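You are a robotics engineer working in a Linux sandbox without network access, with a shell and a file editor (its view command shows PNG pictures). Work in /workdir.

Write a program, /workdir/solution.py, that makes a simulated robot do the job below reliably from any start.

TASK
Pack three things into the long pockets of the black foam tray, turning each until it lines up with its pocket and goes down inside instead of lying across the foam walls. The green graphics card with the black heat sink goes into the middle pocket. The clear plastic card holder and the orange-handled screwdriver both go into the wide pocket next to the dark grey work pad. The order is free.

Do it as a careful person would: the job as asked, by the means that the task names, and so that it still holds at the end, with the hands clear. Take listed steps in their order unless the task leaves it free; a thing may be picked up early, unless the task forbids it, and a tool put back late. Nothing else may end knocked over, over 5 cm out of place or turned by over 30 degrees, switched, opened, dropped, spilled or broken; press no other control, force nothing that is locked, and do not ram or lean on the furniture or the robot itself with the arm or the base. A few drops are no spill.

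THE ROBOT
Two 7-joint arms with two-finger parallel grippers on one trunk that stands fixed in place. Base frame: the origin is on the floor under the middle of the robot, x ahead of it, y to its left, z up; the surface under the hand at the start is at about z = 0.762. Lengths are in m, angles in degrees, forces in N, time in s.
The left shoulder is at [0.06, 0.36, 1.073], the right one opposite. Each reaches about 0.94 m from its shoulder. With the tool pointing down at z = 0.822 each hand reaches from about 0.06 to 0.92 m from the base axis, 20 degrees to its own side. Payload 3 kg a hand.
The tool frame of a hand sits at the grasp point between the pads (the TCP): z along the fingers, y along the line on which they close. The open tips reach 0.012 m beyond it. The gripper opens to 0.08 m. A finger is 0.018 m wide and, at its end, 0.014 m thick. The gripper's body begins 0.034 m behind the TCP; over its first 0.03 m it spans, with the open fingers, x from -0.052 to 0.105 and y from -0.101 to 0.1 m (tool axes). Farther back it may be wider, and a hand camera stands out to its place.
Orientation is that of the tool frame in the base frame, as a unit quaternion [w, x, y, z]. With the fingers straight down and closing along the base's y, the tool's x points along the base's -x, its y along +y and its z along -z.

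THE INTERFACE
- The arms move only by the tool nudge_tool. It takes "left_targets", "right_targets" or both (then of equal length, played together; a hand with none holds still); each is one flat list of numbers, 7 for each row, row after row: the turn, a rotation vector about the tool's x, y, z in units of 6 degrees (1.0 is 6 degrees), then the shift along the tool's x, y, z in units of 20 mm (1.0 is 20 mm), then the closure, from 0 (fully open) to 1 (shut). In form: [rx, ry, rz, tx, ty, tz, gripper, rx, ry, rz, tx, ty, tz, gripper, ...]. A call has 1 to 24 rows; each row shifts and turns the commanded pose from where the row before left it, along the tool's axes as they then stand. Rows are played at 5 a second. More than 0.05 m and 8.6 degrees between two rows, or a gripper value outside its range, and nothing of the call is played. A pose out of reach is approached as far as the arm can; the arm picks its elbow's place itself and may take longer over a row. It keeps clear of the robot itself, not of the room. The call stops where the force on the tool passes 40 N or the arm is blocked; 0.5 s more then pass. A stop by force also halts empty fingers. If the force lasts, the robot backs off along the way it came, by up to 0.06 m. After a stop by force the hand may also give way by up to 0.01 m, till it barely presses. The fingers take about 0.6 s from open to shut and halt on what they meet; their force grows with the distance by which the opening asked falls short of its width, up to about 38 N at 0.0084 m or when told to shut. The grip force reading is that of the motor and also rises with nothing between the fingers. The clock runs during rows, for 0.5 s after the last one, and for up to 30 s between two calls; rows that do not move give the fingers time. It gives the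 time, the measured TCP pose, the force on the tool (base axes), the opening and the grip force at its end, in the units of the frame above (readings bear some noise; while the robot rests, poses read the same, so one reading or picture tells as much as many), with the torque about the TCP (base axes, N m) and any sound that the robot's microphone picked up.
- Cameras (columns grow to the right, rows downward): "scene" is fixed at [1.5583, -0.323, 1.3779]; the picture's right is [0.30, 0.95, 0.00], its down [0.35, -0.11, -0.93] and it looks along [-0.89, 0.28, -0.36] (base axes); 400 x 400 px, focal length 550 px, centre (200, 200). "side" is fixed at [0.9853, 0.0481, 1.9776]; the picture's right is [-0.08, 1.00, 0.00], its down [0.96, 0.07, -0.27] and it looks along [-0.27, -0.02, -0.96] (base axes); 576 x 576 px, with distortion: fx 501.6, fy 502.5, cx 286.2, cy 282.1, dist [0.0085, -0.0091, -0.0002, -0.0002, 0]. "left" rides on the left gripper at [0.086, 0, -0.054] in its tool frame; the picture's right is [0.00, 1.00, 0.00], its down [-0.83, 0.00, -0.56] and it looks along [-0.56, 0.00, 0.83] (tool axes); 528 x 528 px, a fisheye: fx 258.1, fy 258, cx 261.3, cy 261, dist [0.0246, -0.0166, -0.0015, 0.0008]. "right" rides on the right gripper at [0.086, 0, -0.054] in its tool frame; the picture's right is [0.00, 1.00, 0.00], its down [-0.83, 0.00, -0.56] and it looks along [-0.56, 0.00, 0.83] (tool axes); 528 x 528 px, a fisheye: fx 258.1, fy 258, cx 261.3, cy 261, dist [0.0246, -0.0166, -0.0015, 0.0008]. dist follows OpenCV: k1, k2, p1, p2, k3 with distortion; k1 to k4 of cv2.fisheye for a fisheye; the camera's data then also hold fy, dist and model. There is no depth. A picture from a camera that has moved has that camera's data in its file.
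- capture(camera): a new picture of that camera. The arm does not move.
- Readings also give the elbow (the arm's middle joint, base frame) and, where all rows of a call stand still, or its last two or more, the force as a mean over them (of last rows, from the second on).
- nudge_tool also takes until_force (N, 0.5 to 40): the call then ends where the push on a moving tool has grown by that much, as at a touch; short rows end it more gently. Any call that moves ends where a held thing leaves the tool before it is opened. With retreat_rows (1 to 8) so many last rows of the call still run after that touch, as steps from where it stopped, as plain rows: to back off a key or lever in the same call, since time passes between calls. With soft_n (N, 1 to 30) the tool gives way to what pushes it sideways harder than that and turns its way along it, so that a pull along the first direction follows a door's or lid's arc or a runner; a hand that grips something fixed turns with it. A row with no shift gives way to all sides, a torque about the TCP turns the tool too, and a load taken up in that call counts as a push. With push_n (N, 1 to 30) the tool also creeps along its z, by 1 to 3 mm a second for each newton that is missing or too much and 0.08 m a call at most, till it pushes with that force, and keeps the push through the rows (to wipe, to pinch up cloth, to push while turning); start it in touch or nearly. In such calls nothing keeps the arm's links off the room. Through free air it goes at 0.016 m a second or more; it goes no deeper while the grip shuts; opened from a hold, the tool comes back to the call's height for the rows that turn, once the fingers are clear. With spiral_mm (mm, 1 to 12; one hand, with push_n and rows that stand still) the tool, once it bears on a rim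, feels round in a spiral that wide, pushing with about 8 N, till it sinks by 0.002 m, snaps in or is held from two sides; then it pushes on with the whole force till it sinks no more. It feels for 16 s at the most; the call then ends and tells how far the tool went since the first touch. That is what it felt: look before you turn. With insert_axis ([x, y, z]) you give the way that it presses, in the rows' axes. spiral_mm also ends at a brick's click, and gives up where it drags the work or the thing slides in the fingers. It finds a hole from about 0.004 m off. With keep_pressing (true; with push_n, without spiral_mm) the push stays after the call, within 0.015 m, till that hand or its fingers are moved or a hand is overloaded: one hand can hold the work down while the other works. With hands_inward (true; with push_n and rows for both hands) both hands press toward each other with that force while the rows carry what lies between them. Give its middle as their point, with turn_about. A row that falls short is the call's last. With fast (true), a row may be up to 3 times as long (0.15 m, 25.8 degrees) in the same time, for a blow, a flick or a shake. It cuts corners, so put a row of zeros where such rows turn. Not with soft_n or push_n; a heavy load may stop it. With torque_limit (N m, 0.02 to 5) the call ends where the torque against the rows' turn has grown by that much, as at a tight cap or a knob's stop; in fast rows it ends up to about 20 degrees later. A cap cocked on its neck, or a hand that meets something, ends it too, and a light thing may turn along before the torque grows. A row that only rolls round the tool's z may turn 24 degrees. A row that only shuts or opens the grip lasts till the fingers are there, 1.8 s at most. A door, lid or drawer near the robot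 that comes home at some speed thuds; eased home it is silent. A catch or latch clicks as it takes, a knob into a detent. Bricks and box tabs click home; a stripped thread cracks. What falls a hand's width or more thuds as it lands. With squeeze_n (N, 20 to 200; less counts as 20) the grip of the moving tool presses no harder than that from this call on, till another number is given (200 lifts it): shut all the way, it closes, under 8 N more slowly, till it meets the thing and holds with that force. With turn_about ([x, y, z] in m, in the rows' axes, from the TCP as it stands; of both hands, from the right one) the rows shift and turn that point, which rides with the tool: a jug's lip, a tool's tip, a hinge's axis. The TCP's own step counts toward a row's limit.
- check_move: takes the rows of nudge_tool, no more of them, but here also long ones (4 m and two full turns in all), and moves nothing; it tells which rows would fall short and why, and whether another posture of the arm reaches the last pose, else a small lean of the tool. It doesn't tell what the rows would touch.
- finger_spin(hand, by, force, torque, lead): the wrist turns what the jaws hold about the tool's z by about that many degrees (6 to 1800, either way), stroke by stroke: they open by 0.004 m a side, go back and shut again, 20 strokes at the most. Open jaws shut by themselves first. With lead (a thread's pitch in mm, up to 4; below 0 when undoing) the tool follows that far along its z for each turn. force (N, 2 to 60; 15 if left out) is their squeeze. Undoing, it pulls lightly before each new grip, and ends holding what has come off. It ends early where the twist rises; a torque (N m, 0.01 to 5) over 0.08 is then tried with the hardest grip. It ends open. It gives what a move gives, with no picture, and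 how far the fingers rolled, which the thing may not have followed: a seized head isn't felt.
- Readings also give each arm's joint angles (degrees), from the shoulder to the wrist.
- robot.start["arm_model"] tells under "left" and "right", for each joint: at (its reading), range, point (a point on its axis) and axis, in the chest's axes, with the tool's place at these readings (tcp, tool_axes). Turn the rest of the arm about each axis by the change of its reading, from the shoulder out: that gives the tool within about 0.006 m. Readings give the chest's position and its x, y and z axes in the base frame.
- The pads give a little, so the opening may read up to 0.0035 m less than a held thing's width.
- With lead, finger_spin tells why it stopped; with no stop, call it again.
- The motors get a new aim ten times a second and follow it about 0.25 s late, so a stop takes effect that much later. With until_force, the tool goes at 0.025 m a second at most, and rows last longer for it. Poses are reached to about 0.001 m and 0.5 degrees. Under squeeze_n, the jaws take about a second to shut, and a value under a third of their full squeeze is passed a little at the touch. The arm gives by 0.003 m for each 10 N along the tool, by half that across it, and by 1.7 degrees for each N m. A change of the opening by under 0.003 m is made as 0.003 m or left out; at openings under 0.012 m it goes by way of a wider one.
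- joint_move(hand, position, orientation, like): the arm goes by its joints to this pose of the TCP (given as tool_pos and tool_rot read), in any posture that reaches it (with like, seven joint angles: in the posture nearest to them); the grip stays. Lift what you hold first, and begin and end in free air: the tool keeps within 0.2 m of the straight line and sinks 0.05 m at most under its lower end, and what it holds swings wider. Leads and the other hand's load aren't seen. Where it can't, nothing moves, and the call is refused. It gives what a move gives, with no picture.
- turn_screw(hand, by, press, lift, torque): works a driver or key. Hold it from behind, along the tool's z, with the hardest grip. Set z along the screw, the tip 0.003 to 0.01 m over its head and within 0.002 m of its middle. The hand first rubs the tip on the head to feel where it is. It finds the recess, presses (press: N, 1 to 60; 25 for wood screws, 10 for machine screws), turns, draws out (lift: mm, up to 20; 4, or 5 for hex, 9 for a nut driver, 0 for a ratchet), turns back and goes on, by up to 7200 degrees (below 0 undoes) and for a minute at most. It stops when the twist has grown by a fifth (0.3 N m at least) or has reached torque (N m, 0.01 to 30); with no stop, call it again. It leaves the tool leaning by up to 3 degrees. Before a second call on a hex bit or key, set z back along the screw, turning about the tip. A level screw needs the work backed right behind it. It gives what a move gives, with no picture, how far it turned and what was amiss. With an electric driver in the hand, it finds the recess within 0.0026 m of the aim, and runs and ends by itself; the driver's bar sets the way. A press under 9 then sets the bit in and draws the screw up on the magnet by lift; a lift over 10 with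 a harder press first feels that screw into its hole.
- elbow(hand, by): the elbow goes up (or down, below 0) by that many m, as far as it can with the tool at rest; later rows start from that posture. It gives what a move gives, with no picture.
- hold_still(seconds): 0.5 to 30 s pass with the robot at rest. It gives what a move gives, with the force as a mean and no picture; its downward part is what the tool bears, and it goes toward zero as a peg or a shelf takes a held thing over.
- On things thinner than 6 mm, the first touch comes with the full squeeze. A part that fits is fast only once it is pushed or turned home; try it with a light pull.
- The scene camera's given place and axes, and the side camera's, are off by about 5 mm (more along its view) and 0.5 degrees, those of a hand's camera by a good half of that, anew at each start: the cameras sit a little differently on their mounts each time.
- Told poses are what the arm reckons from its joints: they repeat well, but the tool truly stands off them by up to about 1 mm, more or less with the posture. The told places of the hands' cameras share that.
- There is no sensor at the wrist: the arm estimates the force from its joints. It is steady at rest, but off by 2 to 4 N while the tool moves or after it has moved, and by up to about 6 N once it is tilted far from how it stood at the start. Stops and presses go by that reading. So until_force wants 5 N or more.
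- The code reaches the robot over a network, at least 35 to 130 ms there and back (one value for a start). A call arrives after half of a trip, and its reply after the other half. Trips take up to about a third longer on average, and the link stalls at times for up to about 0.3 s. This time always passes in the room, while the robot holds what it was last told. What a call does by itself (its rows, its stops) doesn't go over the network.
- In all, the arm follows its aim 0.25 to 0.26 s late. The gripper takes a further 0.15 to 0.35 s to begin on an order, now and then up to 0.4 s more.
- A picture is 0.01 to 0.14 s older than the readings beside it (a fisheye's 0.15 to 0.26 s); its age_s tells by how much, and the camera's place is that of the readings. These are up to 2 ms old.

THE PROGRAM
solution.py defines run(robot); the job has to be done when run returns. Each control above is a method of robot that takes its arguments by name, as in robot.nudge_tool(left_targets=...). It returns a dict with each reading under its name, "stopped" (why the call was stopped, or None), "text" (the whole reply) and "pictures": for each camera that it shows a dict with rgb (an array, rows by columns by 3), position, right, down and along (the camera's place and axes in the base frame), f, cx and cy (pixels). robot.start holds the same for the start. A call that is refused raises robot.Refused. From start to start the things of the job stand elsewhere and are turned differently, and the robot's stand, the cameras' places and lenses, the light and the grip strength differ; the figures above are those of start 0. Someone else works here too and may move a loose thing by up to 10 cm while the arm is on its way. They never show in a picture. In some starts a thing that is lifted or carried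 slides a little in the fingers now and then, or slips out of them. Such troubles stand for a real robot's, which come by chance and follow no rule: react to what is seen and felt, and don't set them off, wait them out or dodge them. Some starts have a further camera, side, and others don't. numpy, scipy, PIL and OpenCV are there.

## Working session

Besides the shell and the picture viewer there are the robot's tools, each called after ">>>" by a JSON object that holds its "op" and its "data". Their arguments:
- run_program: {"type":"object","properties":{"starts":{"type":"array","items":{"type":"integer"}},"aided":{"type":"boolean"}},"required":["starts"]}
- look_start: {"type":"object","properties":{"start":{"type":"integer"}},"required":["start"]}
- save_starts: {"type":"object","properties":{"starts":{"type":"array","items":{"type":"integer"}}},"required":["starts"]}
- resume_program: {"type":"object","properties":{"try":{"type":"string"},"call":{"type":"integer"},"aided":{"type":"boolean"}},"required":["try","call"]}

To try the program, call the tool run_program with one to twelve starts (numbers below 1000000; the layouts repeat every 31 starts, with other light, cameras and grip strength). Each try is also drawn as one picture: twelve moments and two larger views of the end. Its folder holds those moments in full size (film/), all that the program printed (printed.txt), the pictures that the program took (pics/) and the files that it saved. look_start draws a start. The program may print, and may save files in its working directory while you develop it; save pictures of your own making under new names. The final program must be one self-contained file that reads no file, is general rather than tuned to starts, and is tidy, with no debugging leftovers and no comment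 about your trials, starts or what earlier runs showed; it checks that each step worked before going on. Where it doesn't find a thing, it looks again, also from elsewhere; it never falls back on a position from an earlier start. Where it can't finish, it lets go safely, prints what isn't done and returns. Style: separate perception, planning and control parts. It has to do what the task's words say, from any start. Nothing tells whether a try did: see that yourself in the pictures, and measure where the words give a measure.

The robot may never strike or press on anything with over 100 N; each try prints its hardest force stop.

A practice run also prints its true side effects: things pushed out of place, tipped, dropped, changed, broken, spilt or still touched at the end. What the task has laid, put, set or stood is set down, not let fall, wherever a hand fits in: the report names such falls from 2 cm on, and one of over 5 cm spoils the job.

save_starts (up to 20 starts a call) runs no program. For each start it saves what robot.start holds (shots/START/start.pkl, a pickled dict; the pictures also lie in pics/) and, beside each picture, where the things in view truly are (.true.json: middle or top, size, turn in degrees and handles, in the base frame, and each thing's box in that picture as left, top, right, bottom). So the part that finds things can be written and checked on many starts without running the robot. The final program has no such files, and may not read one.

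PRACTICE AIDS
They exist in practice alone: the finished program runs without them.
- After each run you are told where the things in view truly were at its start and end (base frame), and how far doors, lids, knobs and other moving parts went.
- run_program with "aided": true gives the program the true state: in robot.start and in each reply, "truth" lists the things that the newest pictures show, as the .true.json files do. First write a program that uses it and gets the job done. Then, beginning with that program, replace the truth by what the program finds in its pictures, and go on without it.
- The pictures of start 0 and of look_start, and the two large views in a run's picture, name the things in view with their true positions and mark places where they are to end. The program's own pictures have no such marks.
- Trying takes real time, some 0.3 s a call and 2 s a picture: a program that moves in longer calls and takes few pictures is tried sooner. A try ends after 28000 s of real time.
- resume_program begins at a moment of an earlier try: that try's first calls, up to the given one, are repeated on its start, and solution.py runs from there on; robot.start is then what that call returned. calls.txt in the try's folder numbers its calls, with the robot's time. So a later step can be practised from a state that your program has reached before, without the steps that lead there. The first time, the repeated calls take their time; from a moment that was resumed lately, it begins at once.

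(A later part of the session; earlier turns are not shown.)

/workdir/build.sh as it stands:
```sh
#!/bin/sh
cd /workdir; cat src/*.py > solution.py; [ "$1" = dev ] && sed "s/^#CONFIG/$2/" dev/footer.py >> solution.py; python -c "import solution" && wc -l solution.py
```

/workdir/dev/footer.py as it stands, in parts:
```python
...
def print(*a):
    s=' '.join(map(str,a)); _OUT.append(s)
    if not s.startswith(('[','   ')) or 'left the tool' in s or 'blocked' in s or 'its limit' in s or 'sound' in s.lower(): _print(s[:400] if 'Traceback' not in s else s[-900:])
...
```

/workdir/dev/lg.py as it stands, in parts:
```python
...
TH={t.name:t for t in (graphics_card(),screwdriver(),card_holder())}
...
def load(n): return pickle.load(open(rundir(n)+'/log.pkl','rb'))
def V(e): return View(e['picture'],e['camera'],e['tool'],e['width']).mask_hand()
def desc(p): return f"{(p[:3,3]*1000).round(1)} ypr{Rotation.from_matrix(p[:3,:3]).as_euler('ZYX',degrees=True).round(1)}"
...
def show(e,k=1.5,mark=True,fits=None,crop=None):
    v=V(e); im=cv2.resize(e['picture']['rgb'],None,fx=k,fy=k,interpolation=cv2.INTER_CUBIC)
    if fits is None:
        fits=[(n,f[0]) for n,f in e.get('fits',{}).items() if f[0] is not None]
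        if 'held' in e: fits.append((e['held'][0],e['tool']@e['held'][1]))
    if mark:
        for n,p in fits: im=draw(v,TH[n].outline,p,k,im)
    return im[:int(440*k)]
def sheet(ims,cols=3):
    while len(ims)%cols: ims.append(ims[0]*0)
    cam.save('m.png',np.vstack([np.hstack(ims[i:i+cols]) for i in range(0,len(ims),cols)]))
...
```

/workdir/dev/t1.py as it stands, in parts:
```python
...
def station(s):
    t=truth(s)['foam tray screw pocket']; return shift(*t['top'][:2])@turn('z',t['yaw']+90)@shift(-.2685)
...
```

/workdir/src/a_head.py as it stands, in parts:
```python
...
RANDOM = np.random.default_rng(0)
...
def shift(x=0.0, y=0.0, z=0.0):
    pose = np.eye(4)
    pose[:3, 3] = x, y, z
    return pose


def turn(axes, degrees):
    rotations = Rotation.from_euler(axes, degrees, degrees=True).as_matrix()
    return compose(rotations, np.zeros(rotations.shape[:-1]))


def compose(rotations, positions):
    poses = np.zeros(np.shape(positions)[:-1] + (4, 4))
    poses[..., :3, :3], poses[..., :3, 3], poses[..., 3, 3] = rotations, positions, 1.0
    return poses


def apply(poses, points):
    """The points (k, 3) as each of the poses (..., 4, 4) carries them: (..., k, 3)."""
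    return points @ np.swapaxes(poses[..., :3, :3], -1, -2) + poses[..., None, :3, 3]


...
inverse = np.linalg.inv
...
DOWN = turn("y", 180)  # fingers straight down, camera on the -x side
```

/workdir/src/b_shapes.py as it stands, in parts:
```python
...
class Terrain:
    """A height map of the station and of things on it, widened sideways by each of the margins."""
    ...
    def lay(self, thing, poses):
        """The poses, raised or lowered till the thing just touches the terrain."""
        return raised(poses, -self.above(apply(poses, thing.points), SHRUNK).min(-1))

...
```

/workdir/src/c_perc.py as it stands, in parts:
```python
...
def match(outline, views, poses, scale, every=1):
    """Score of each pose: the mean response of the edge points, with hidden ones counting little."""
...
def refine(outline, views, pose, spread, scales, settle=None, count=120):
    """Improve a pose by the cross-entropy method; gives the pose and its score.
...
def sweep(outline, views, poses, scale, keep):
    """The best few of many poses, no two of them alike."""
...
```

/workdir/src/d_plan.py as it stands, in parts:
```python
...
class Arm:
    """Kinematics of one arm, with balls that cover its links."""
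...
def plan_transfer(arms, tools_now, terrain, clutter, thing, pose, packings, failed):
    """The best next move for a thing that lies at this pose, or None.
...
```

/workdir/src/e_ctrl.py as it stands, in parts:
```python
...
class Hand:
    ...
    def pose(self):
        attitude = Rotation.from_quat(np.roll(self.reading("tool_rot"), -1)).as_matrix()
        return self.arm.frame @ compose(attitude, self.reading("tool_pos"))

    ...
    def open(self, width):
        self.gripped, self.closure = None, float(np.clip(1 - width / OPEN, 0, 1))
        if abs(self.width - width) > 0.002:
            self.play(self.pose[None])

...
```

```bash
cd /workdir/dev && cat f1.py | head -30; cat > s4.py <<'E'
from lg import *
import time
th=TH['card holder']
def setup(s):
    r=pickle.load(open(f'/workdir/shots/{s}/start.pkl','rb')); F=inverse(station(s)); arms={}; tools={}
    for h in ('left','right'):
        arms[h]=Arm(r,h); arms[h].frame=F; tools[h]=F@compose(q2R(r[h+'_tool_rot']),r[h+'_tool_pos'])
    return arms,tools
def P(p,ypr): return shift(*np.array(p)/1000)@turn('ZYX',ypr)
if __name__=='__main__':
  L=load('15.7'); terr=Terrain([(TH['screwdriver'],L[-1]['poses']['screwdriver'])]); cl=cKDTree(np.array([[5.,5]]))
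  for s in (7,1,5):
    arms,tools=setup(s); pk={}
    for p in (P([-105.7,136.1,803.6],[73.1,13,-170]),P([-105.7,36.1,803.6],[-93.1,13,-170]),P([-125.7,136.1,803.6],[10,13,-170]),P([-205.7,136.1,803.6],[160,13,-170]),terr.lay(th,P([-100,50,800],[80,0,-93])),terr.lay(th,P([-200,150,800],[10,0,-93])),terr.lay(th,P([-60,0,800],[0,-50,0])),terr.lay(th,P([40,0,800],[0,35,0])),terr.lay(th,P([40,-70,800],[90,0,0])),terr.lay(th,P([120,-140,800],[0,0,0])),terr.lay(th,P([40,70,800],[30,13,-170]))):
        t=time.time(); r=plan_transfer(arms,tools,terr,cl,th,p,pk,[])
        print(s,desc(p),'->',r and f"{r.side} {r.cost:.1f} {desc(r.grasp.pose@inverse(DOWN))} {'PACK' if r.spot is None else desc(r.spot)}",round(time.time()-t,1))
E
python s4.py
```

```text
from lg import *
import collections
t=TH['screwdriver']; terrain=Terrain()
stands={}
for s in range(31):
    st=pickle.load(open(f'/workdir/shots/{s}/start.pkl','rb')); fr=inverse(station(s)); stands.setdefault(tuple(fr[:2,3].round(2)),[]).append((s,st,fr))
rng=np.random.default_rng(0)
for key,l in sorted(stands.items()):
    s,st,fr=l[0]; arms={h:Arm(st,h) for h in ('left','right')}
    for a in arms.values(): a.frame=fr
    out=[]
    for k in range(6):
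        pose=shift(.107+rng.normal(0,.0025),.1315+rng.normal(0,.0015),.8731)@turn('z',-2.4+rng.normal(0,.5))@turn('y',2.5)
        p=[(c,h,g) for h,a in arms.items() for c,g in plan_picks(a,fr@shift(.5,0,1.1)@DOWN,terrain,t,pose,[])[:1]]
        c,h,g=min(p,key=lambda x:x[0]) if p else (np.inf,'-',None)
        out.append(f'{c:.1f}{h[0]}')
    print(key,[x[0] for x in l],out,g and desc(g.pose@inverse(DOWN)),g and g.opening)
7 [-105.7  136.1  803.6] ypr[  73.1   13.  -170. ] -> right 5.7 [-29.  -26.   30.5] ypr[ 90.   7. 180.] PACK 5.3
7 [-105.7   36.1  803.6] ypr[ -93.1   13.  -170. ] -> right 10.8 [ 0. 12.  2.] ypr[180.  -0. 174.] PACK 1.0
7 [-125.7  136.1  803.6] ypr[  10.   13. -170.] -> right 6.6 [-29.  -26.   30.5] ypr[-90. -15. 180.] PACK 1.4
7 [-205.7  136.1  803.6] ypr[ 160.   13. -170.] -> right 9.4 [ 0. 12.  2.] ypr[  0.  16. 180.] PACK 0.9
7 [-100.   50.  798.] ypr[ 80.   0. -93.] -> right 6.2 [-29.  -8.  35.] ypr[ 90. -40.   0.] PACK 4.5
7 [-200.  150.  798.] ypr[ 10.   0. -93.] -> left 8.8 [-29.  -8.  35.] ypr[ 90. -40.   0.] [-165.3  160.5  762. ] ypr[-40.   0.   0.] 1.6
7 [-60.    0.  814.5] ypr[  0. -50.   0.] -> right 2.5 [-29.  -8.  35.] ypr[90.  0.  0.] PACK 0.8
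7 [ 40.    0.  821.4] ypr[ 0. 35.  0.] -> right 2.5 [-29.  -8.  35.] ypr[90.  0.  0.] PACK 0.7
7 [ 40.  -70.  855.6] ypr[90.  0.  0.] -> right 2.5 [-29.  -8.  35.] ypr[90.  0.  0.] PACK 0.4
7 [ 120. -140.  777.] ypr[0. 0. 0.] -> right 5.8 [-29.  -8.  35.] ypr[90.  0.  6.] PACK 0.6
7 [ 40.   70.  887.1] ypr[  30.   13. -170.] -> left 8.9 [-55.  12.   5.] ypr[  0.  40. 180.] PACK 1.3
1 [-105.7  136.1  803.6] ypr[  73.1   13.  -170. ] -> right 13.2 [-29.  -26.   30.5] ypr[  90.   15. -167.] PACK 3.2
1 [-105.7   36.1  803.6] ypr[ -93.1   13.  -170. ] -> right 10.5 [ 0. 12.  2.] ypr[-177.3  -23.9  173.4] PACK 0.8
1 [-125.7  136.1  803.6] ypr[  10.   13. -170.] -> right 9.2 [ 0. 12.  2.] ypr[  0.  24. 180.] PACK 1.4
1 [-205.7  136.1  803.6] ypr[ 160.   13. -170.] -> right 6.8 [-29.  -26.   30.5] ypr[ 90.  23. 180.] PACK 1.0
1 [-100.   50.  798.] ypr[ 80.   0. -93.] -> right 7.3 [-29.  -8.  35.] ypr[ 90. -40.   0.] PACK 4.2
1 [-200.  150.  798.] ypr[ 10.   0. -93.] -> left 9.6 [-29.  -8.  35.] ypr[ 90. -40.   0.] [-197.5   84.7  762. ] ypr[-40.   0.   0.] 1.4
1 [-60.    0.  814.5] ypr[  0. -50.   0.] -> right 3.3 [-29.  -8.  35.] ypr[90.  0.  0.] PACK 0.9
1 [ 40.    0.  821.4] ypr[ 0. 35.  0.] -> right 3.7 [-29.  -8.  35.] ypr[90. -8.  0.] PACK 0.3
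1 [ 40.  -70.  855.6] ypr[90.  0.  0.] -> right 3.3 [-29.  -8.  35.] ypr[90.  0.  0.] PACK 0.1
1 [ 120. -140.  777.] ypr[0. 0. 0.] -> right 14.9 [-29.  -8.  35.] ypr[90.  0. 13.] PACK 0.4
1 [ 40.   70.  887.1] ypr[  30.   13. -170.] -> left 9.2 [-55.  12.   5.] ypr[  0.  40. 180.] PACK 1.4
5 [-105.7  136.1  803.6] ypr[  73.1   13.  -170. ] -> right 13.8 [-29.  -26.   30.5] ypr[  90.   15. -167.] PACK 2.8
5 [-105.7   36.1  803.6] ypr[ -93.1   13.  -170. ] -> right 12.0 [ 0. 12.  2.] ypr[-179.2   -8.   173.9] PACK 0.8
5 [-125.7  136.1  803.6] ypr[  10.   13. -170.] -> right 9.3 [ 0. 12.  2.] ypr[  0.  24. 180.] PACK 1.1
5 [-205.7  136.1  803.6] ypr[ 160.   13. -170.] -> right 7.0 [-29.  -26.   30.5] ypr[ 90.  15. 180.] PACK 0.8
5 [-100.   50.  798.] ypr[ 80.   0. -93.] -> right 6.8 [-29.  -8.  35.] ypr[ 90. -40.   0.] PACK 2.9
5 [-200.  150.  798.] ypr[ 10.   0. -93.] -> left 9.6 [-29. -18.  36.] ypr[-90.  58.   0.] [-197.5  122.6  762. ] ypr[0. 0. 0.] 1.1
5 [-60.    0.  814.5] ypr[  0. -50.   0.] -> right 3.4 [-29.  -8.  35.] ypr[90.  0.  0.] PACK 0.7
5 [ 40.    0.  821.4] ypr[ 0. 35.  0.] -> right 4.6 [-29.  -8.  35.] ypr[ 90. -16.   0.] PACK 0.3
5 [ 40.  -70.  855.6] ypr[90.  0.  0.] -> right 3.4 [-29.  -8.  35.] ypr[90.  0.  0.] PACK 0.1
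5 [ 120. -140.  777.] ypr[0. 0. 0.] -> right 12.3 [-29.  -8.  35.] ypr[90.  0. 13.] PACK 0.2
5 [ 40.   70.  887.1] ypr[  30.   13. -170.] -> right 9.3 [ 0. 12.  2.] ypr[  0.  24. 180.] PACK 0.9
```

```bash
cd /workdir/dev; cat > s5.py <<'E'
from lg import *
import time
L=load('15.3'); th=TH['card holder']
terr=Terrain([(TH['screwdriver'],L[15]['poses']['screwdriver'])])
vs=[V(L[i]) for i in (15,16,17)]
c=apply(L[15]['frame'],np.array([[.709,-.083,.866]]))[0]; print(c)
R=Rotation.random(1500000,random_state=1).as_matrix(); mid=np.array([0,-.001,.022])
ext=abs(R[:,2])@np.array([.14,.074,.044])
R=R[(abs(np.degrees(np.arccos(R[:,2,2]))-71)<1.5)&(abs(ext-.163)<.003)]; print(len(R))
P=compose(R,c-R@mid+RANDOM.normal(0,.001,(len(R),3)))
g=sweep(th.outline,vs,P,.004,12)
fits=sorted((refine(th.outline,vs,p,(.003,.003,.003,3,3,3),(.004,.003,.002,.0015)) for p in g),key=lambda f:-f[1])
for f in fits[:3]: print('  ',desc(f[0]),round(f[1],2),[round(float(match(th.outline,[V(L[i])],f[0][None],.002)[0]),2) for i in (15,16,17,18,19,20,21)], desc(terr.lay(th,f[0])))
pickle.dump(fits[0][0],open('true153.pkl','wb'))
sheet([show(L[i],1.25,fits=[('card holder',fits[0][0])]) for i in (15,16,17,19)],2)
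E
python s5.py
```

```text
[ 0.03 -0.01  0.87]
10946
   [ 45.6  -7.  860.3] ypr[128.7  56.7 -46. ] 0.2 [0.39, 0.15, 0.13, 0.03, -0.09, -0.13, 0.08] [ 45.6  -7.  848.3] ypr[128.7  56.7 -46. ]
   [ 49.6   1.2 851.5] ypr[137.2  50.6 -58.8] 0.19 [0.34, 0.13, 0.12, -0.02, -0.04, -0.03, 0.25] [ 49.6   1.2 849.2] ypr[137.2  50.6 -58.8]
   [  4.6 -18.9 864.7] ypr[-103.9  -56.   -47.4] 0.18 [0.18, 0.2, 0.22, 0.13, 0.09, 0.03, 0.04] [  4.6 -18.9 853.5] ypr[-103.9  -56.   -47.4]
```

View /workdir/dev/m.png

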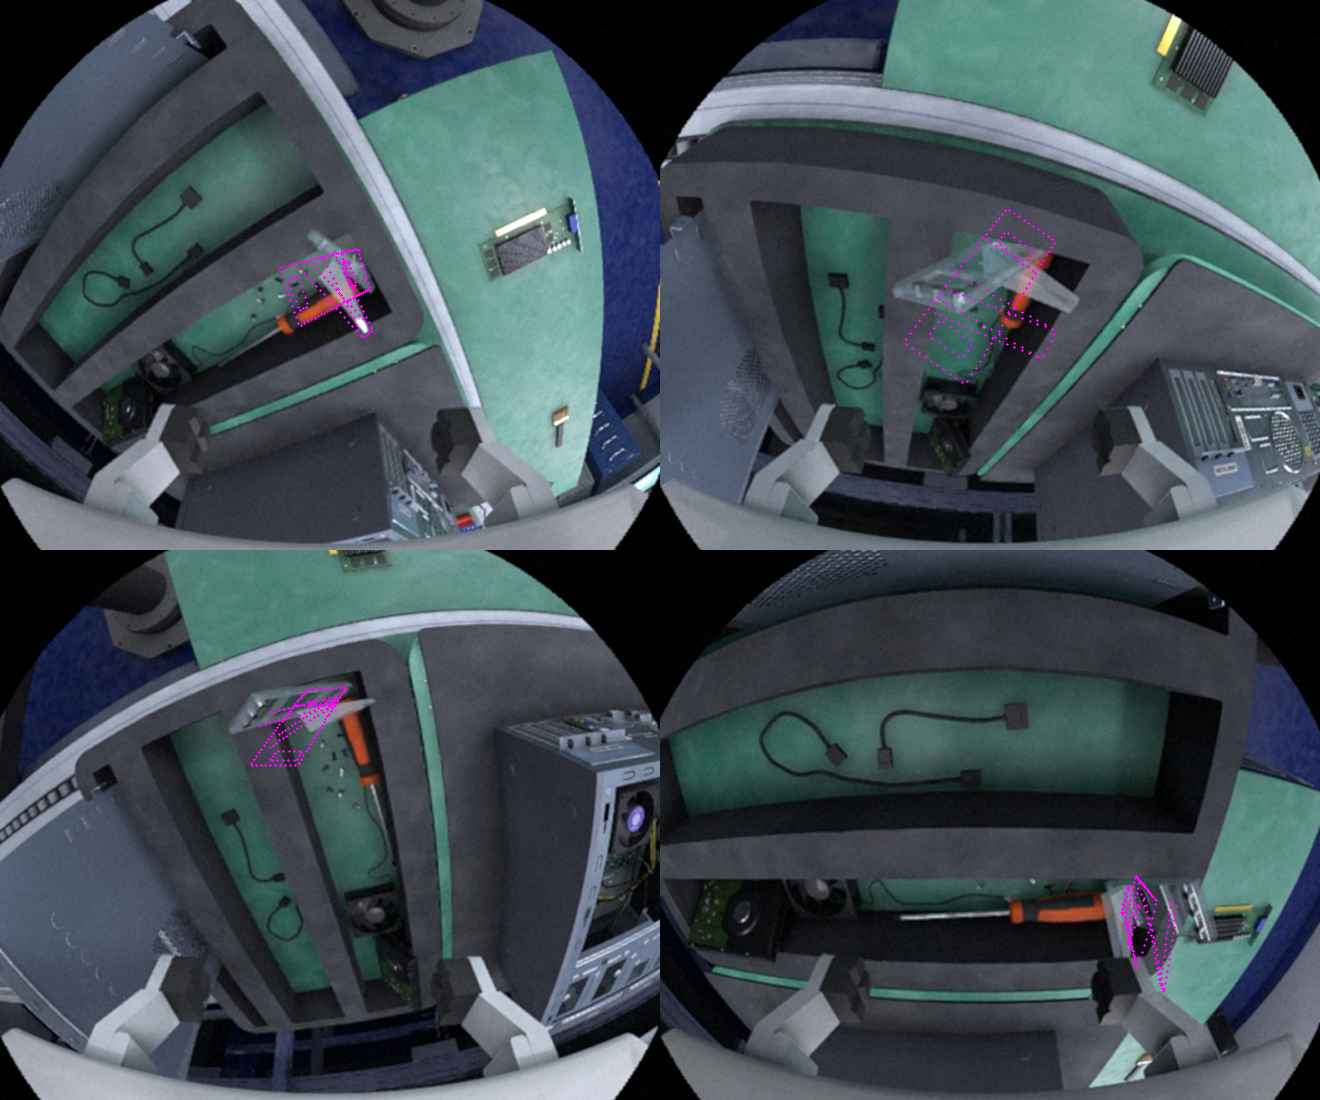

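```bash
cd /workdir/dev; cat > s6.py <<'E'
from lg import *
import time
L=load('15.3'); th=TH['card holder']
print([x for x in L[15]['truth'] if 'holder' in x['name']])
terr=Terrain([(TH['screwdriver'],L[15]['poses']['screwdriver'])])
vs=[V(L[i]) for i in (15,16,17)]
c=apply(L[15]['frame'],np.array([[.709,-.083,.866]]))[0]; mid=np.array([0,-.001,.022])
fits=[]
for ypr in itertools.product((-130,-110,-90),(-60,-45),(-80,-60,-40)):
    R=turn('ZYX',ypr)[:3,:3]
    fits.append(refine(th.outline,vs,compose(R,c-R@mid),(.005,.005,.005,8,8,8),(.005,.003,.002,.0015)))
fits.sort(key=lambda f:-f[1])
for f in fits[:3]: print('  ',desc(f[0]),round(f[1],2),[round(float(match(th.outline,[V(L[i])],f[0][None],.002)[0]),2) for i in (15,16,17,18,19,20,21)], desc(terr.lay(th,f[0])))
pickle.dump(fits[0][0],open('true153.pkl','wb'))
sheet([show(L[i],2,fits=[('card holder',fits[0][0])])[100:600,250:950] for i in (15,16,17)]+[show(L[i],2,False)[100:600,250:950] for i in (15,16,17)],3)
E
python s6.py
```

```text
[{'name': 'clear card holder', 'centre': [0.709, -0.083, 0.866], 'size': [0.074, 0.14, 0.044], 'yaw': 75.0, 'tilt': 71, 'foot_top_z': [0.785, 0.948]}]
   [ 25.6 -14.5 869.8] ypr[ -43.8  -55.8 -102.3] 0.27 [0.37, 0.35, 0.15, 0.13, 0.1, 0.17, 0.2] [ 25.6 -14.5 910.5] ypr[ -43.8  -55.8 -102.3]
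   [ -2.6  -8.2 853.2] ypr[-141.4  -45.   -21. ] 0.23 [0.34, 0.12, 0.28, 0.28, 0.17, 0.04, -0.0] [ -2.6  -8.2 853. ] ypr[-141.4  -45.   -21. ]
   [  7.6  -4.8 859.1] ypr[-117.3  -69.4  -35.5] 0.21 [0.18, 0.29, 0.2, 0.17, 0.05, 0.08, 0.08] [  7.6  -4.8 871.9] ypr[-117.3  -69.4  -35.5]
```

View /workdir/dev/m.png

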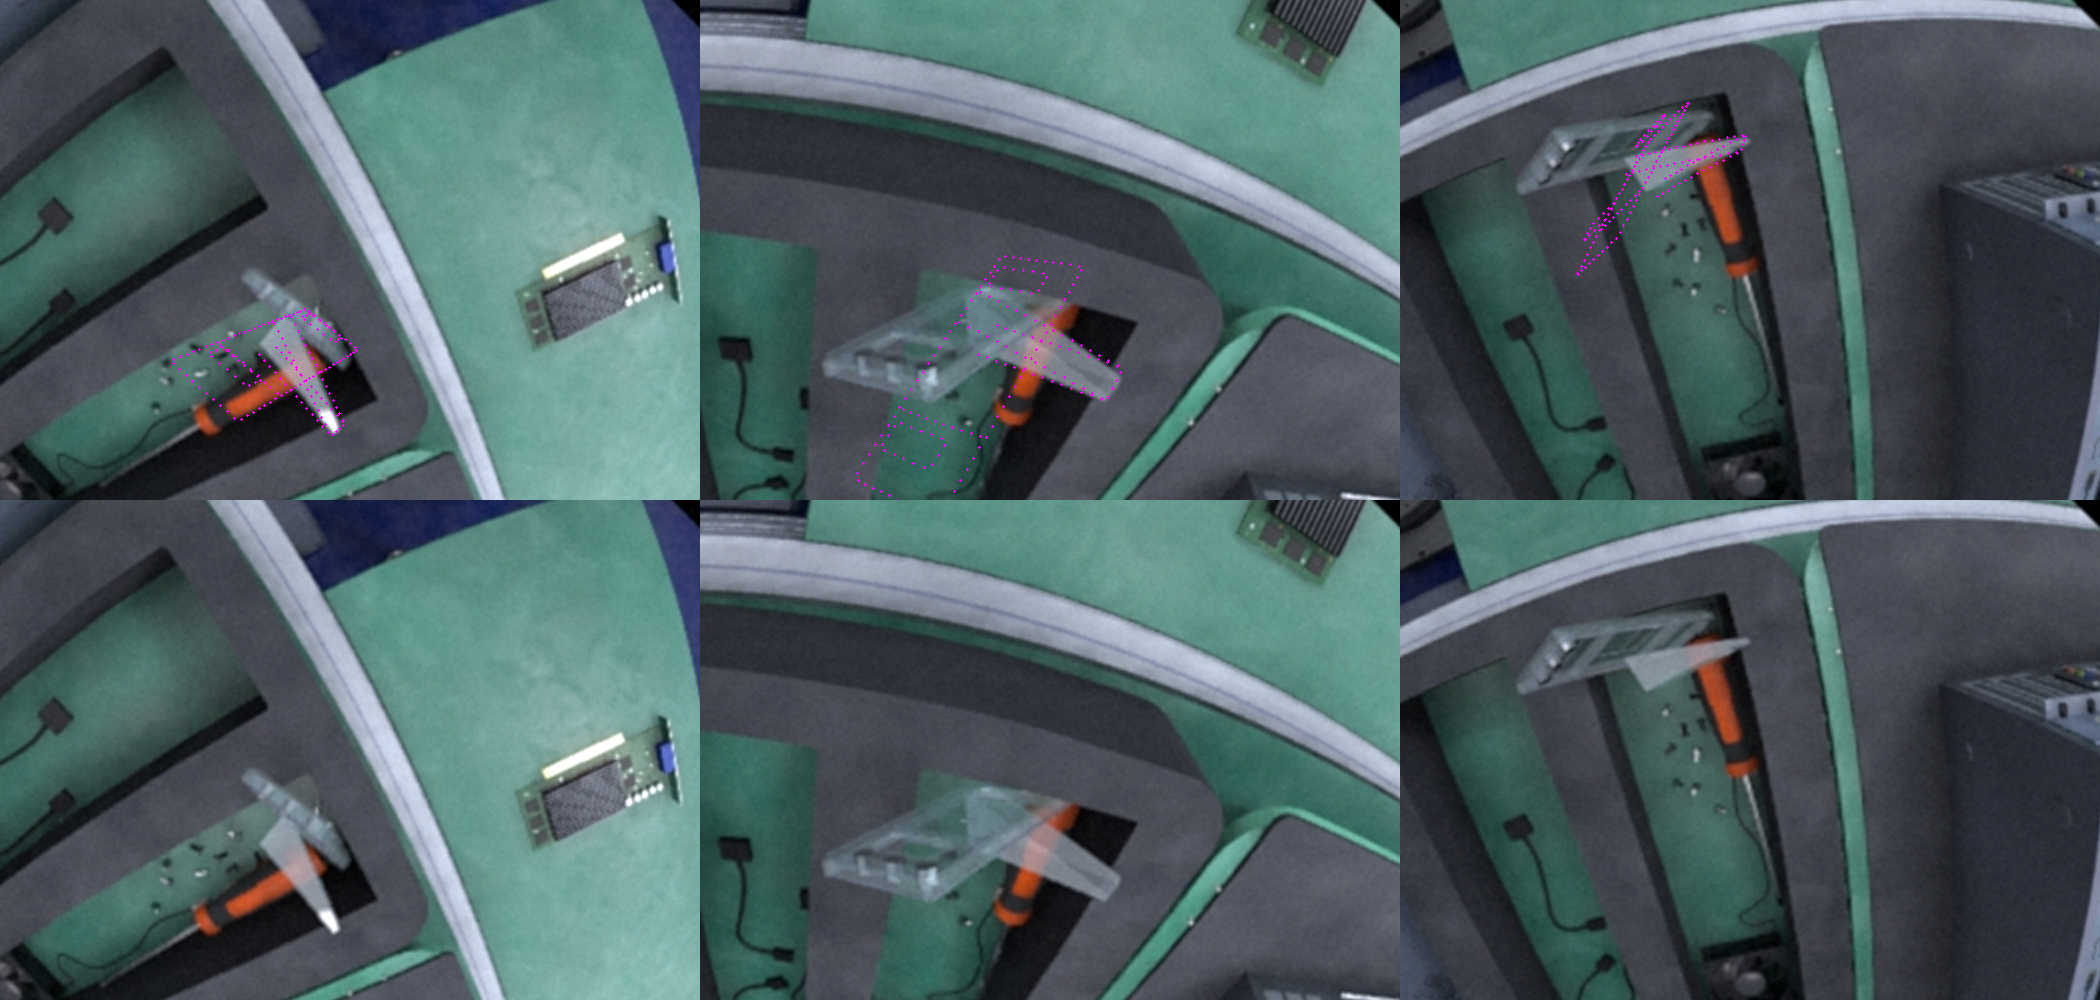

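```bash
cd /workdir; ./build.sh dev "DROP=dict(name='card holder',n=1,modes=['cross'])"
```

```text
1647 solution.py
```

>>> {"op": "run_program", "data": {"starts": [1,7,25,10,12,14,17,21,26,27], "aided": true}}

```text
start 1: the program ran to its end; ended at 339 s after 134 calls; force stops 0; side effects: none; picture: runs/016_start1/film.png
truly, at the start (base frame, m): graphics card middle [0.654, 0.128, 0.77], turned -135.0 degrees; foam tray cable pocket top [0.816, -0.388, 0.777], turned -135.0 degrees; cross screwdriver middle [0.94, -0.128, 0.871], turned -47.0 degrees; foam tray screw pocket top [0.918, -0.286, 0.777], turned -135.0 degrees; clear card holder middle [0.748, 0.312, 0.784], turned 86.0 degrees; side panel middle [0.67, -0.429, 0.935], turned 45.0 degrees; wide drive power plug middle [0.713, -0.306, 0.78], turned 52.0 degrees; data plug middle [0.779, -0.294, 0.78], turned 50.0 degrees; drive power cable middle [0.765, -0.354, 0.779]; card slot cover middle [0.965, 0.019, 0.921], turned -132.0 degrees; narrow supply plug middle [0.817, -0.363, 0.78], turned -46.0 degrees; data plug middle [0.845, -0.401, 0.78], turned -10.0 degrees; data cable middle [0.852, -0.406, 0.779]
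truly, at the end (base frame, m): graphics card middle [0.677, -0.26, 0.788], turned 134.0 degrees; foam tray cable pocket top [0.816, -0.388, 0.777], turned -135.0 degrees; cross screwdriver middle [0.839, -0.197, 0.79], turned -51.0 degrees; foam tray screw pocket top [0.918, -0.286, 0.777], turned -135.0 degrees; clear card holder middle [0.885, -0.248, 0.809], turned -142.0 degrees; side panel middle [0.67, -0.429, 0.935], turned 45.0 degrees
truly, parts that move: fan rotor turns from 0 (shut) to 360 (open) degrees: -0 at the start, -0 to -0 on the way, -0 at the end; processor fan rotor turns from 0 (shut) to 360 (open) degrees: -0 at the start, -0 to -0 on the way, -0 at the end; power supply fan rotor turns from 0 (shut) to 360 (open) degrees: 0 at the start, 0 to 0 on the way, 0 at the end
Trouble with the card holder: it is no longer where it was.
DROP cross [-28.3, 44.7, 916.6] ypr[177.2, -6.9, -2.8]
Trouble with the card holder: it has slipped.
Trouble with the card holder: it does not sit in the fingers as it should.
All three things are packed.
time 339.1 calls 132 cpu 75

start 7: the program ran to its end; ended at 309 s after 116 calls; force stops 0; side effects: none; picture: runs/016_start7/film.png
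truly, at the start (base frame, m): graphics card middle [0.583, 0.057, 0.77], turned -135.0 degrees; foam tray cable pocket top [0.746, -0.459, 0.777], turned -135.0 degrees; cross screwdriver middle [0.869, -0.199, 0.871], turned -47.0 degrees; foam tray screw pocket top [0.847, -0.357, 0.777], turned -135.0 degrees; clear card holder middle [0.703, 0.222, 0.784], turned -45.0 degrees; side panel middle [0.599, -0.499, 0.935], turned 45.0 degrees; card slot cover middle [0.894, -0.052, 0.921], turned -132.0 degrees; wide drive power plug middle [0.643, -0.377, 0.78], turned 52.0 degrees; drive power cable middle [0.694, -0.425, 0.779]; data plug middle [0.708, -0.365, 0.78], turned 50.0 degrees; power supply fan rotor middle [1.055, 0.114, 0.963], turned to 0.0 degrees (shut 0.0, open 360.0); narrow supply plug middle [0.746, -0.433, 0.78], turned -46.0 degrees; processor fan rotor middle [1.03, -0.055, 0.924], turned to -0.0 degrees (shut 0.0, open 360.0)
truly, at the end (base frame, m): graphics card middle [0.611, -0.33, 0.788], turned 133.0 degrees; foam tray cable pocket top [0.746, -0.459, 0.777], turned -135.0 degrees; cross screwdriver middle [0.742, -0.273, 0.788], turned 150.0 degrees; foam tray screw pocket top [0.847, -0.357, 0.777], turned -135.0 degrees; clear card holder middle [0.712, -0.213, 0.791], turned 43.0 degrees; side panel middle [0.599, -0.499, 0.935], turned 45.0 degrees
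truly, parts that move: power supply fan rotor turns from 0 (shut) to 360 (open) degrees: 0 at the start, 0 to 0 on the way, 0 at the end; processor fan rotor turns from 0 (shut) to 360 (open) degrees: -0 at the start, -0 to -0 on the way, -0 at the end; fan rotor turns from 0 (shut) to 360 (open) degrees: -0 at the start, -0 to -0 on the way, -0 at the end
DROP cross [-46.2, 59.0, 915.4] ypr[117.6, 3.8, -0.4]
Trouble with the card holder: it has slipped.
All three things are packed.
time 308.6 calls 114 cpu 72

start 25: the program ran to its end; ended at 340 s after 141 calls; force stops 0; side effects: none; picture: runs/016_start25/film.png
truly, at the start (base frame, m): graphics card middle [0.689, 0.092, 0.77], turned -135.0 degrees; foam tray cable pocket top [0.852, -0.423, 0.777], turned -135.0 degrees; cross screwdriver middle [0.975, -0.164, 0.871], turned -47.0 degrees; foam tray screw pocket top [0.953, -0.322, 0.777], turned -135.0 degrees; clear card holder middle [0.766, 0.239, 0.784], turned -131.0 degrees; side panel middle [0.705, -0.464, 0.935], turned 45.0 degrees; wide drive power plug middle [0.749, -0.341, 0.78], turned 52.0 degrees
truly, at the end (base frame, m): graphics card middle [0.72, -0.291, 0.788], turned 135.0 degrees; foam tray cable pocket top [0.852, -0.423, 0.777], turned -135.0 degrees; cross screwdriver middle [0.871, -0.243, 0.79], turned -49.0 degrees; foam tray screw pocket top [0.953, -0.322, 0.777], turned -135.0 degrees; clear card holder middle [0.917, -0.286, 0.811], turned -136.0 degrees; side panel middle [0.705, -0.464, 0.935], turned 45.0 degrees
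truly, parts that move: fan rotor turns from 0 (shut) to 360 (open) degrees: -0 at the start, -0 to -0 on the way, -0 at the end; processor fan rotor turns from 0 (shut) to 360 (open) degrees: -0 at the start, -0 to -0 on the way, -0 at the end; power supply fan rotor turns from 0 (shut) to 360 (open) degrees: 0 at the start, 0 to 0 on the way, 0 at the end
   stop c79: in row 5 (right hand): the held thing left the tool; the commanded pose  F [-3.2, 1.6, 1.2] w 0.0 z 0.9216
Trouble with the card holder: it has slipped.
   stop c92: in row 7 (right hand): the held thing left the tool; the commanded pose  F [-1.0, 0.4, 0.3] w 0.0 z 0.8242
Trouble with the card holder: it has slipped.
DROP cross [11.9, 39.2, 922.2] ypr[97.5, -5.1, -8.7]
Trouble with the card holder: it has slipped.
All three things are packed.
time 339.7 calls 139 cpu 58

start 10: the program ran to its end; ended at 797 s after 276 calls; force stops 0; side effects: none; picture: runs/016_start10/film.png
truly, at the start (base frame, m): graphics card middle [0.583, 0.128, 0.77], turned -135.0 degrees; foam tray cable pocket top [0.746, -0.388, 0.777], turned -135.0 degrees; cross screwdriver middle [0.869, -0.128, 0.871], turned -47.0 degrees; foam tray screw pocket top [0.847, -0.286, 0.777], turned -135.0 degrees; clear card holder middle [0.706, 0.309, 0.784], turned 139.0 degrees; side panel middle [0.599, -0.429, 0.935], turned 45.0 degrees; wide drive power plug middle [0.643, -0.306, 0.78], turned 52.0 degrees; data plug middle [0.708, -0.294, 0.78], turned 50.0 degrees; drive power cable middle [0.694, -0.354, 0.779]; narrow supply plug middle [0.746, -0.363, 0.78], turned -46.0 degrees
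truly, at the end (base frame, m): graphics card middle [0.607, -0.265, 0.788], turned 136.0 degrees; foam tray cable pocket top [0.746, -0.388, 0.777], turned -135.0 degrees; cross screwdriver middle [0.768, -0.178, 0.79], turned 140.0 degrees; foam tray screw pocket top [0.847, -0.286, 0.777], turned -135.0 degrees; clear card holder middle [0.704, -0.159, 0.806], turned 43.0 degrees; side panel middle [0.599, -0.429, 0.935], turned 45.0 degrees
truly, parts that move: fan rotor turns from 0 (shut) to 360 (open) degrees: -0 at the start, -0 to -0 on the way, -0 at the end; processor fan rotor turns from 0 (shut) to 360 (open) degrees: -0 at the start, -0 to -0 on the way, -0 at the end; power supply fan rotor turns from 0 (shut) to 360 (open) degrees: 0 at the start, 0 to 0 on the way, 0 at the end; drive cage flap turns from 0 (shut) to 95 (open) degrees: -0 at the start, -0 to -0 on the way, -0 at the end
Trouble with the card holder: it is no longer where it was.
DROP cross [-88.9, 107.6, 913.6] ypr[52.7, 1.7, -0.9]
Trouble with the card holder: it has slipped.
The card holder is not to be found.
Trouble with the card holder: it is no longer where it was.
Trouble with the card holder: it is no longer where it was.
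The card holder is not to be found.
Trouble with the card holder: it is no longer where it was.
All three things are packed.
time 796.6 calls 274 cpu 205

start 12: the program ran to its end; ended at 363 s after 153 calls; force stops 0; side effects: none; picture: runs/016_start12/film.png
truly, at the start (base frame, m): graphics card middle [0.618, 0.163, 0.77], turned -135.0 degrees; foam tray cable pocket top [0.781, -0.352, 0.777], turned -135.0 degrees; cross screwdriver middle [0.904, -0.093, 0.871], turned -47.0 degrees; foam tray screw pocket top [0.883, -0.251, 0.777], turned -135.0 degrees; clear card holder middle [0.814, 0.226, 0.784], turned 153.0 degrees; side panel middle [0.634, -0.393, 0.935], turned 45.0 degrees; wide drive power plug middle [0.678, -0.271, 0.78], turned 52.0 degrees; data plug middle [0.744, -0.259, 0.78], turned 50.0 degrees; drive power cable middle [0.73, -0.319, 0.779]; narrow supply plug middle [0.782, -0.327, 0.78], turned -46.0 degrees; fan plug middle [0.808, -0.135, 0.78], turned 42.0 degrees
truly, at the end (base frame, m): graphics card middle [0.65, -0.225, 0.788], turned 136.0 degrees; foam tray cable pocket top [0.781, -0.352, 0.777], turned -135.0 degrees; cross screwdriver middle [0.776, -0.171, 0.788], turned -57.0 degrees; foam tray screw pocket top [0.883, -0.251, 0.777], turned -135.0 degrees; clear card holder middle [0.853, -0.198, 0.812], turned 35.0 degrees; side panel middle [0.634, -0.393, 0.935], turned 45.0 degrees
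truly, parts that move: fan rotor turns from 0 (shut) to 360 (open) degrees: -0 at the start, -0 to -0 on the way, -0 at the end; processor fan rotor turns from 0 (shut) to 360 (open) degrees: -0 at the start, -0 to -0 on the way, -0 at the end; power supply fan rotor turns from 0 (shut) to 360 (open) degrees: 0 at the start, 0 to 0 on the way, 0 at the end
DROP cross [-81.7, 53.7, 911.9] ypr[39.3, -0.2, -0.5]
Trouble with the card holder: it has slipped.
   stop c100: in row 5 (right hand): the held thing left the tool; the commanded pose  F [0.3, -0.8, 2.7] w 0.0056 z 0.9413
Trouble with the card holder: it has slipped.
Trouble with the card holder: it does not go down.
All three things are packed.
time 363.0 calls 151 cpu 91

start 14: the program ran to its end; ended at 215 s after 87 calls; force stops 0; side effects: none; picture: runs/016_start14/film.png
truly, at the start (base frame, m): graphics card middle [0.583, 0.057, 0.77], turned -135.0 degrees; foam tray cable pocket top [0.746, -0.458, 0.777], turned -135.0 degrees; cross screwdriver middle [0.869, -0.199, 0.871], turned -47.0 degrees; foam tray screw pocket top [0.847, -0.357, 0.777], turned -135.0 degrees; clear card holder middle [0.705, 0.16, 0.784], turned -75.0 degrees; side panel middle [0.599, -0.499, 0.935], turned 45.0 degrees; wide drive power plug middle [0.643, -0.377, 0.78], turned 52.0 degrees; card slot cover middle [0.894, -0.052, 0.921], turned -132.0 degrees; data plug middle [0.708, -0.365, 0.78], turned 50.0 degrees; drive power cable middle [0.694, -0.425, 0.779]; narrow supply plug middle [0.746, -0.433, 0.78], turned -46.0 degrees; data plug middle [0.774, -0.471, 0.78], turned -10.0 degrees
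truly, at the end (base frame, m): graphics card middle [0.612, -0.329, 0.788], turned 136.0 degrees; foam tray cable pocket top [0.746, -0.458, 0.777], turned -135.0 degrees; cross screwdriver middle [0.736, -0.296, 0.788], turned -49.0 degrees; foam tray screw pocket top [0.847, -0.357, 0.777], turned -135.0 degrees; clear card holder middle [0.817, -0.32, 0.804], turned -136.0 degrees; side panel middle [0.599, -0.499, 0.935], turned 45.0 degrees
truly, parts that move: fan rotor turns from 0 (shut) to 360 (open) degrees: -0 at the start, -0 to -0 on the way, -0 at the end; processor fan rotor turns from 0 (shut) to 360 (open) degrees: -0 at the start, -0 to -0 on the way, -0 at the end; power supply fan rotor turns from 0 (shut) to 360 (open) degrees: 0 at the start, 0 to 0 on the way, 0 at the end
DROP cross [-25.2, 51.8, 925.6] ypr[118.7, -9.8, 3.0]
Trouble with the card holder: it has slipped.
All three things are packed.
time 214.9 calls 85 cpu 46

start 17: the program ran to its end; ended at 286 s after 118 calls; force stops 0; side effects: none; picture: runs/016_start17/film.png
truly, at the start (base frame, m): graphics card middle [0.583, 0.057, 0.77], turned -135.0 degrees; foam tray cable pocket top [0.746, -0.458, 0.777], turned -135.0 degrees; cross screwdriver middle [0.869, -0.199, 0.871], turned -47.0 degrees; foam tray screw pocket top [0.847, -0.357, 0.777], turned -135.0 degrees; clear card holder middle [0.779, 0.163, 0.784], turned 105.0 degrees; side panel middle [0.599, -0.499, 0.935], turned 45.0 degrees; wide drive power plug middle [0.643, -0.377, 0.78], turned 52.0 degrees; data plug middle [0.708, -0.365, 0.78], turned 50.0 degrees; drive power cable middle [0.694, -0.425, 0.779]; narrow supply plug middle [0.746, -0.433, 0.78], turned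 -46.0 degrees; data plug middle [0.774, -0.471, 0.78], turned -10.0 degrees; data cable middle [0.782, -0.476, 0.779]; fan lead middle [0.844, -0.313, 0.778]
truly, at the end (base frame, m): graphics card middle [0.612, -0.329, 0.788], turned 136.0 degrees; foam tray cable pocket top [0.746, -0.458, 0.777], turned -135.0 degrees; cross screwdriver middle [0.775, -0.283, 0.789], turned -46.0 degrees; foam tray screw pocket top [0.847, -0.357, 0.777], turned -135.0 degrees; clear card holder middle [0.831, -0.324, 0.812], turned -136.0 degrees; side panel middle [0.599, -0.499, 0.935], turned 45.0 degrees
truly, parts that move: fan rotor turns from 0 (shut) to 360 (open) degrees: -0 at the start, -0 to -0 on the way, -0 at the end; processor fan rotor turns from 0 (shut) to 360 (open) degrees: -0 at the start, -0 to -0 on the way, -0 at the end; power supply fan rotor turns from 0 (shut) to 360 (open) degrees: 0 at the start, 0 to 0 on the way, 0 at the end
Trouble with the card holder: it is no longer where it was.
DROP cross [8.1, 52.4, 915.7] ypr[54.2, 0.3, 1.3]
Trouble with the card holder: it has slipped.
All three things are packed.
time 285.8 calls 116 cpu 70

start 21: the program ran to its end; ended at 452 s after 165 calls; force stops 0; side effects: none; picture: runs/016_start21/film.png
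truly, at the start (base frame, m): graphics card middle [0.583, 0.057, 0.77], turned -135.0 degrees; foam tray cable pocket top [0.746, -0.459, 0.777], turned -135.0 degrees; cross screwdriver middle [0.869, -0.199, 0.871], turned -47.0 degrees; foam tray screw pocket top [0.847, -0.357, 0.777], turned -135.0 degrees; clear card holder middle [0.705, 0.09, 0.784], turned -122.0 degrees; side panel middle [0.599, -0.499, 0.935], turned 45.0 degrees; wide drive power plug middle [0.643, -0.377, 0.78], turned 52.0 degrees; drive power cable middle [0.694, -0.425, 0.779]; data plug middle [0.708, -0.365, 0.78], turned 50.0 degrees; narrow supply plug middle [0.746, -0.433, 0.78], turned -46.0 degrees; data plug middle [0.774, -0.472, 0.78], turned -10.0 degrees; card slot cover middle [0.894, -0.052, 0.921], turned -132.0 degrees; data cable middle [0.782, -0.477, 0.779]
truly, at the end (base frame, m): graphics card middle [0.614, -0.326, 0.788], turned 134.0 degrees; foam tray cable pocket top [0.746, -0.459, 0.777], turned -135.0 degrees; cross screwdriver middle [0.764, -0.277, 0.793], turned -45.0 degrees; foam tray screw pocket top [0.847, -0.357, 0.777], turned -135.0 degrees; clear card holder middle [0.665, -0.063, 0.834], turned -132.0 degrees; side panel middle [0.599, -0.499, 0.935], turned 45.0 degrees
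truly, parts that move: fan rotor turns from 0 (shut) to 360 (open) degrees: -0 at the start, -0 to -0 on the way, -0 at the end; processor fan rotor turns from 0 (shut) to 360 (open) degrees: -0 at the start, -0 to -0 on the way, -0 at the end; power supply fan rotor turns from 0 (shut) to 360 (open) degrees: 0 at the start, 0 to 0 on the way, 0 at the end; drive cage flap turns from 0 (shut) to 95 (open) degrees: -0 at the start, -0 to -0 on the way, -0 at the end
DROP cross [-76.1, 73.6, 914.0] ypr[99.4, 0.2, 0.9]
Trouble with the card holder: it has slipped.
The card holder is not to be found.
The card holder is not to be found.
The card holder is not to be found.
Not packed: card holder.
time 451.9 calls 163 cpu 135

start 26: the program ran to its end; ended at 298 s after 118 calls; force stops 0; side effects: none; picture: runs/016_start26/film.png
truly, at the start (base frame, m): graphics card middle [0.618, 0.092, 0.77], turned -135.0 degrees; foam tray cable pocket top [0.781, -0.423, 0.777], turned -135.0 degrees; cross screwdriver middle [0.904, -0.164, 0.871], turned -47.0 degrees; foam tray screw pocket top [0.883, -0.322, 0.777], turned -135.0 degrees; clear card holder middle [0.853, 0.196, 0.784], turned 30.0 degrees; side panel middle [0.634, -0.464, 0.935], turned 45.0 degrees; wide drive power plug middle [0.678, -0.341, 0.78], turned 52.0 degrees; card slot cover middle [0.93, -0.017, 0.921], turned -132.0 degrees
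truly, at the end (base frame, m): graphics card middle [0.645, -0.299, 0.788], turned 135.0 degrees; foam tray cable pocket top [0.781, -0.423, 0.777], turned -135.0 degrees; cross screwdriver middle [0.797, -0.227, 0.79], turned -46.0 degrees; foam tray screw pocket top [0.883, -0.322, 0.777], turned -135.0 degrees; clear card holder middle [0.857, -0.279, 0.811], turned -135.0 degrees; side panel middle [0.634, -0.464, 0.935], turned 45.0 degrees
truly, parts that move: fan rotor turns from 0 (shut) to 360 (open) degrees: -0 at the start, -0 to -0 on the way, -0 at the end; processor fan rotor turns from 0 (shut) to 360 (open) degrees: -0 at the start, -0 to -0 on the way, -0 at the end; power supply fan rotor turns from 0 (shut) to 360 (open) degrees: 0 at the start, 0 to 0 on the way, 0 at the end
DROP cross [-53.3, 34.8, 913.6] ypr[-170.3, 0.4, 0.3]
Trouble with the card holder: it has slipped.
All three things are packed.
time 297.6 calls 116 cpu 63

start 27: the program ran to its end; ended at 274 s after 110 calls; force stops 0; side effects: none; picture: runs/016_start27/film.png
truly, at the start (base frame, m): graphics card middle [0.583, 0.128, 0.77], turned -135.0 degrees; foam tray cable pocket top [0.746, -0.388, 0.777], turned -135.0 degrees; cross screwdriver middle [0.869, -0.128, 0.871], turned -47.0 degrees; foam tray screw pocket top [0.847, -0.286, 0.777], turned -135.0 degrees; clear card holder middle [0.734, 0.331, 0.784], turned 49.0 degrees; side panel middle [0.599, -0.429, 0.935], turned 45.0 degrees; card slot cover middle [0.894, 0.019, 0.921], turned -132.0 degrees; wide drive power plug middle [0.643, -0.306, 0.78], turned 52.0 degrees; power supply fan rotor middle [1.055, 0.185, 0.963], turned to 0.0 degrees (shut 0.0, open 360.0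); data plug middle [0.708, -0.294, 0.78], turned 50.0 degrees; drive power cable middle [0.694, -0.354, 0.779]
truly, at the end (base frame, m): graphics card middle [0.609, -0.261, 0.788], turned 135.0 degrees; foam tray cable pocket top [0.746, -0.388, 0.777], turned -135.0 degrees; cross screwdriver middle [0.77, -0.182, 0.79], turned -51.0 degrees; foam tray screw pocket top [0.847, -0.286, 0.777], turned -135.0 degrees; clear card holder middle [0.794, -0.248, 0.807], turned 46.0 degrees; side panel middle [0.599, -0.429, 0.935], turned 45.0 degrees
truly, parts that move: power supply fan rotor turns from 0 (shut) to 360 (open) degrees: 0 at the start, 0 to 0 on the way, 0 at the end; fan rotor turns from 0 (shut) to 360 (open) degrees: -0 at the start, -0 to -0 on the way, -0 at the end; processor fan rotor turns from 0 (shut) to 360 (open) degrees: -0 at the start, -0 to -0 on the way, -0 at the end
DROP cross [-2.2, 91.3, 912.0] ypr[90.4, -1.5, -0.0]
Trouble with the card holder: it has slipped.
All three things are packed.
time 274.4 calls 108 cpu 55
```

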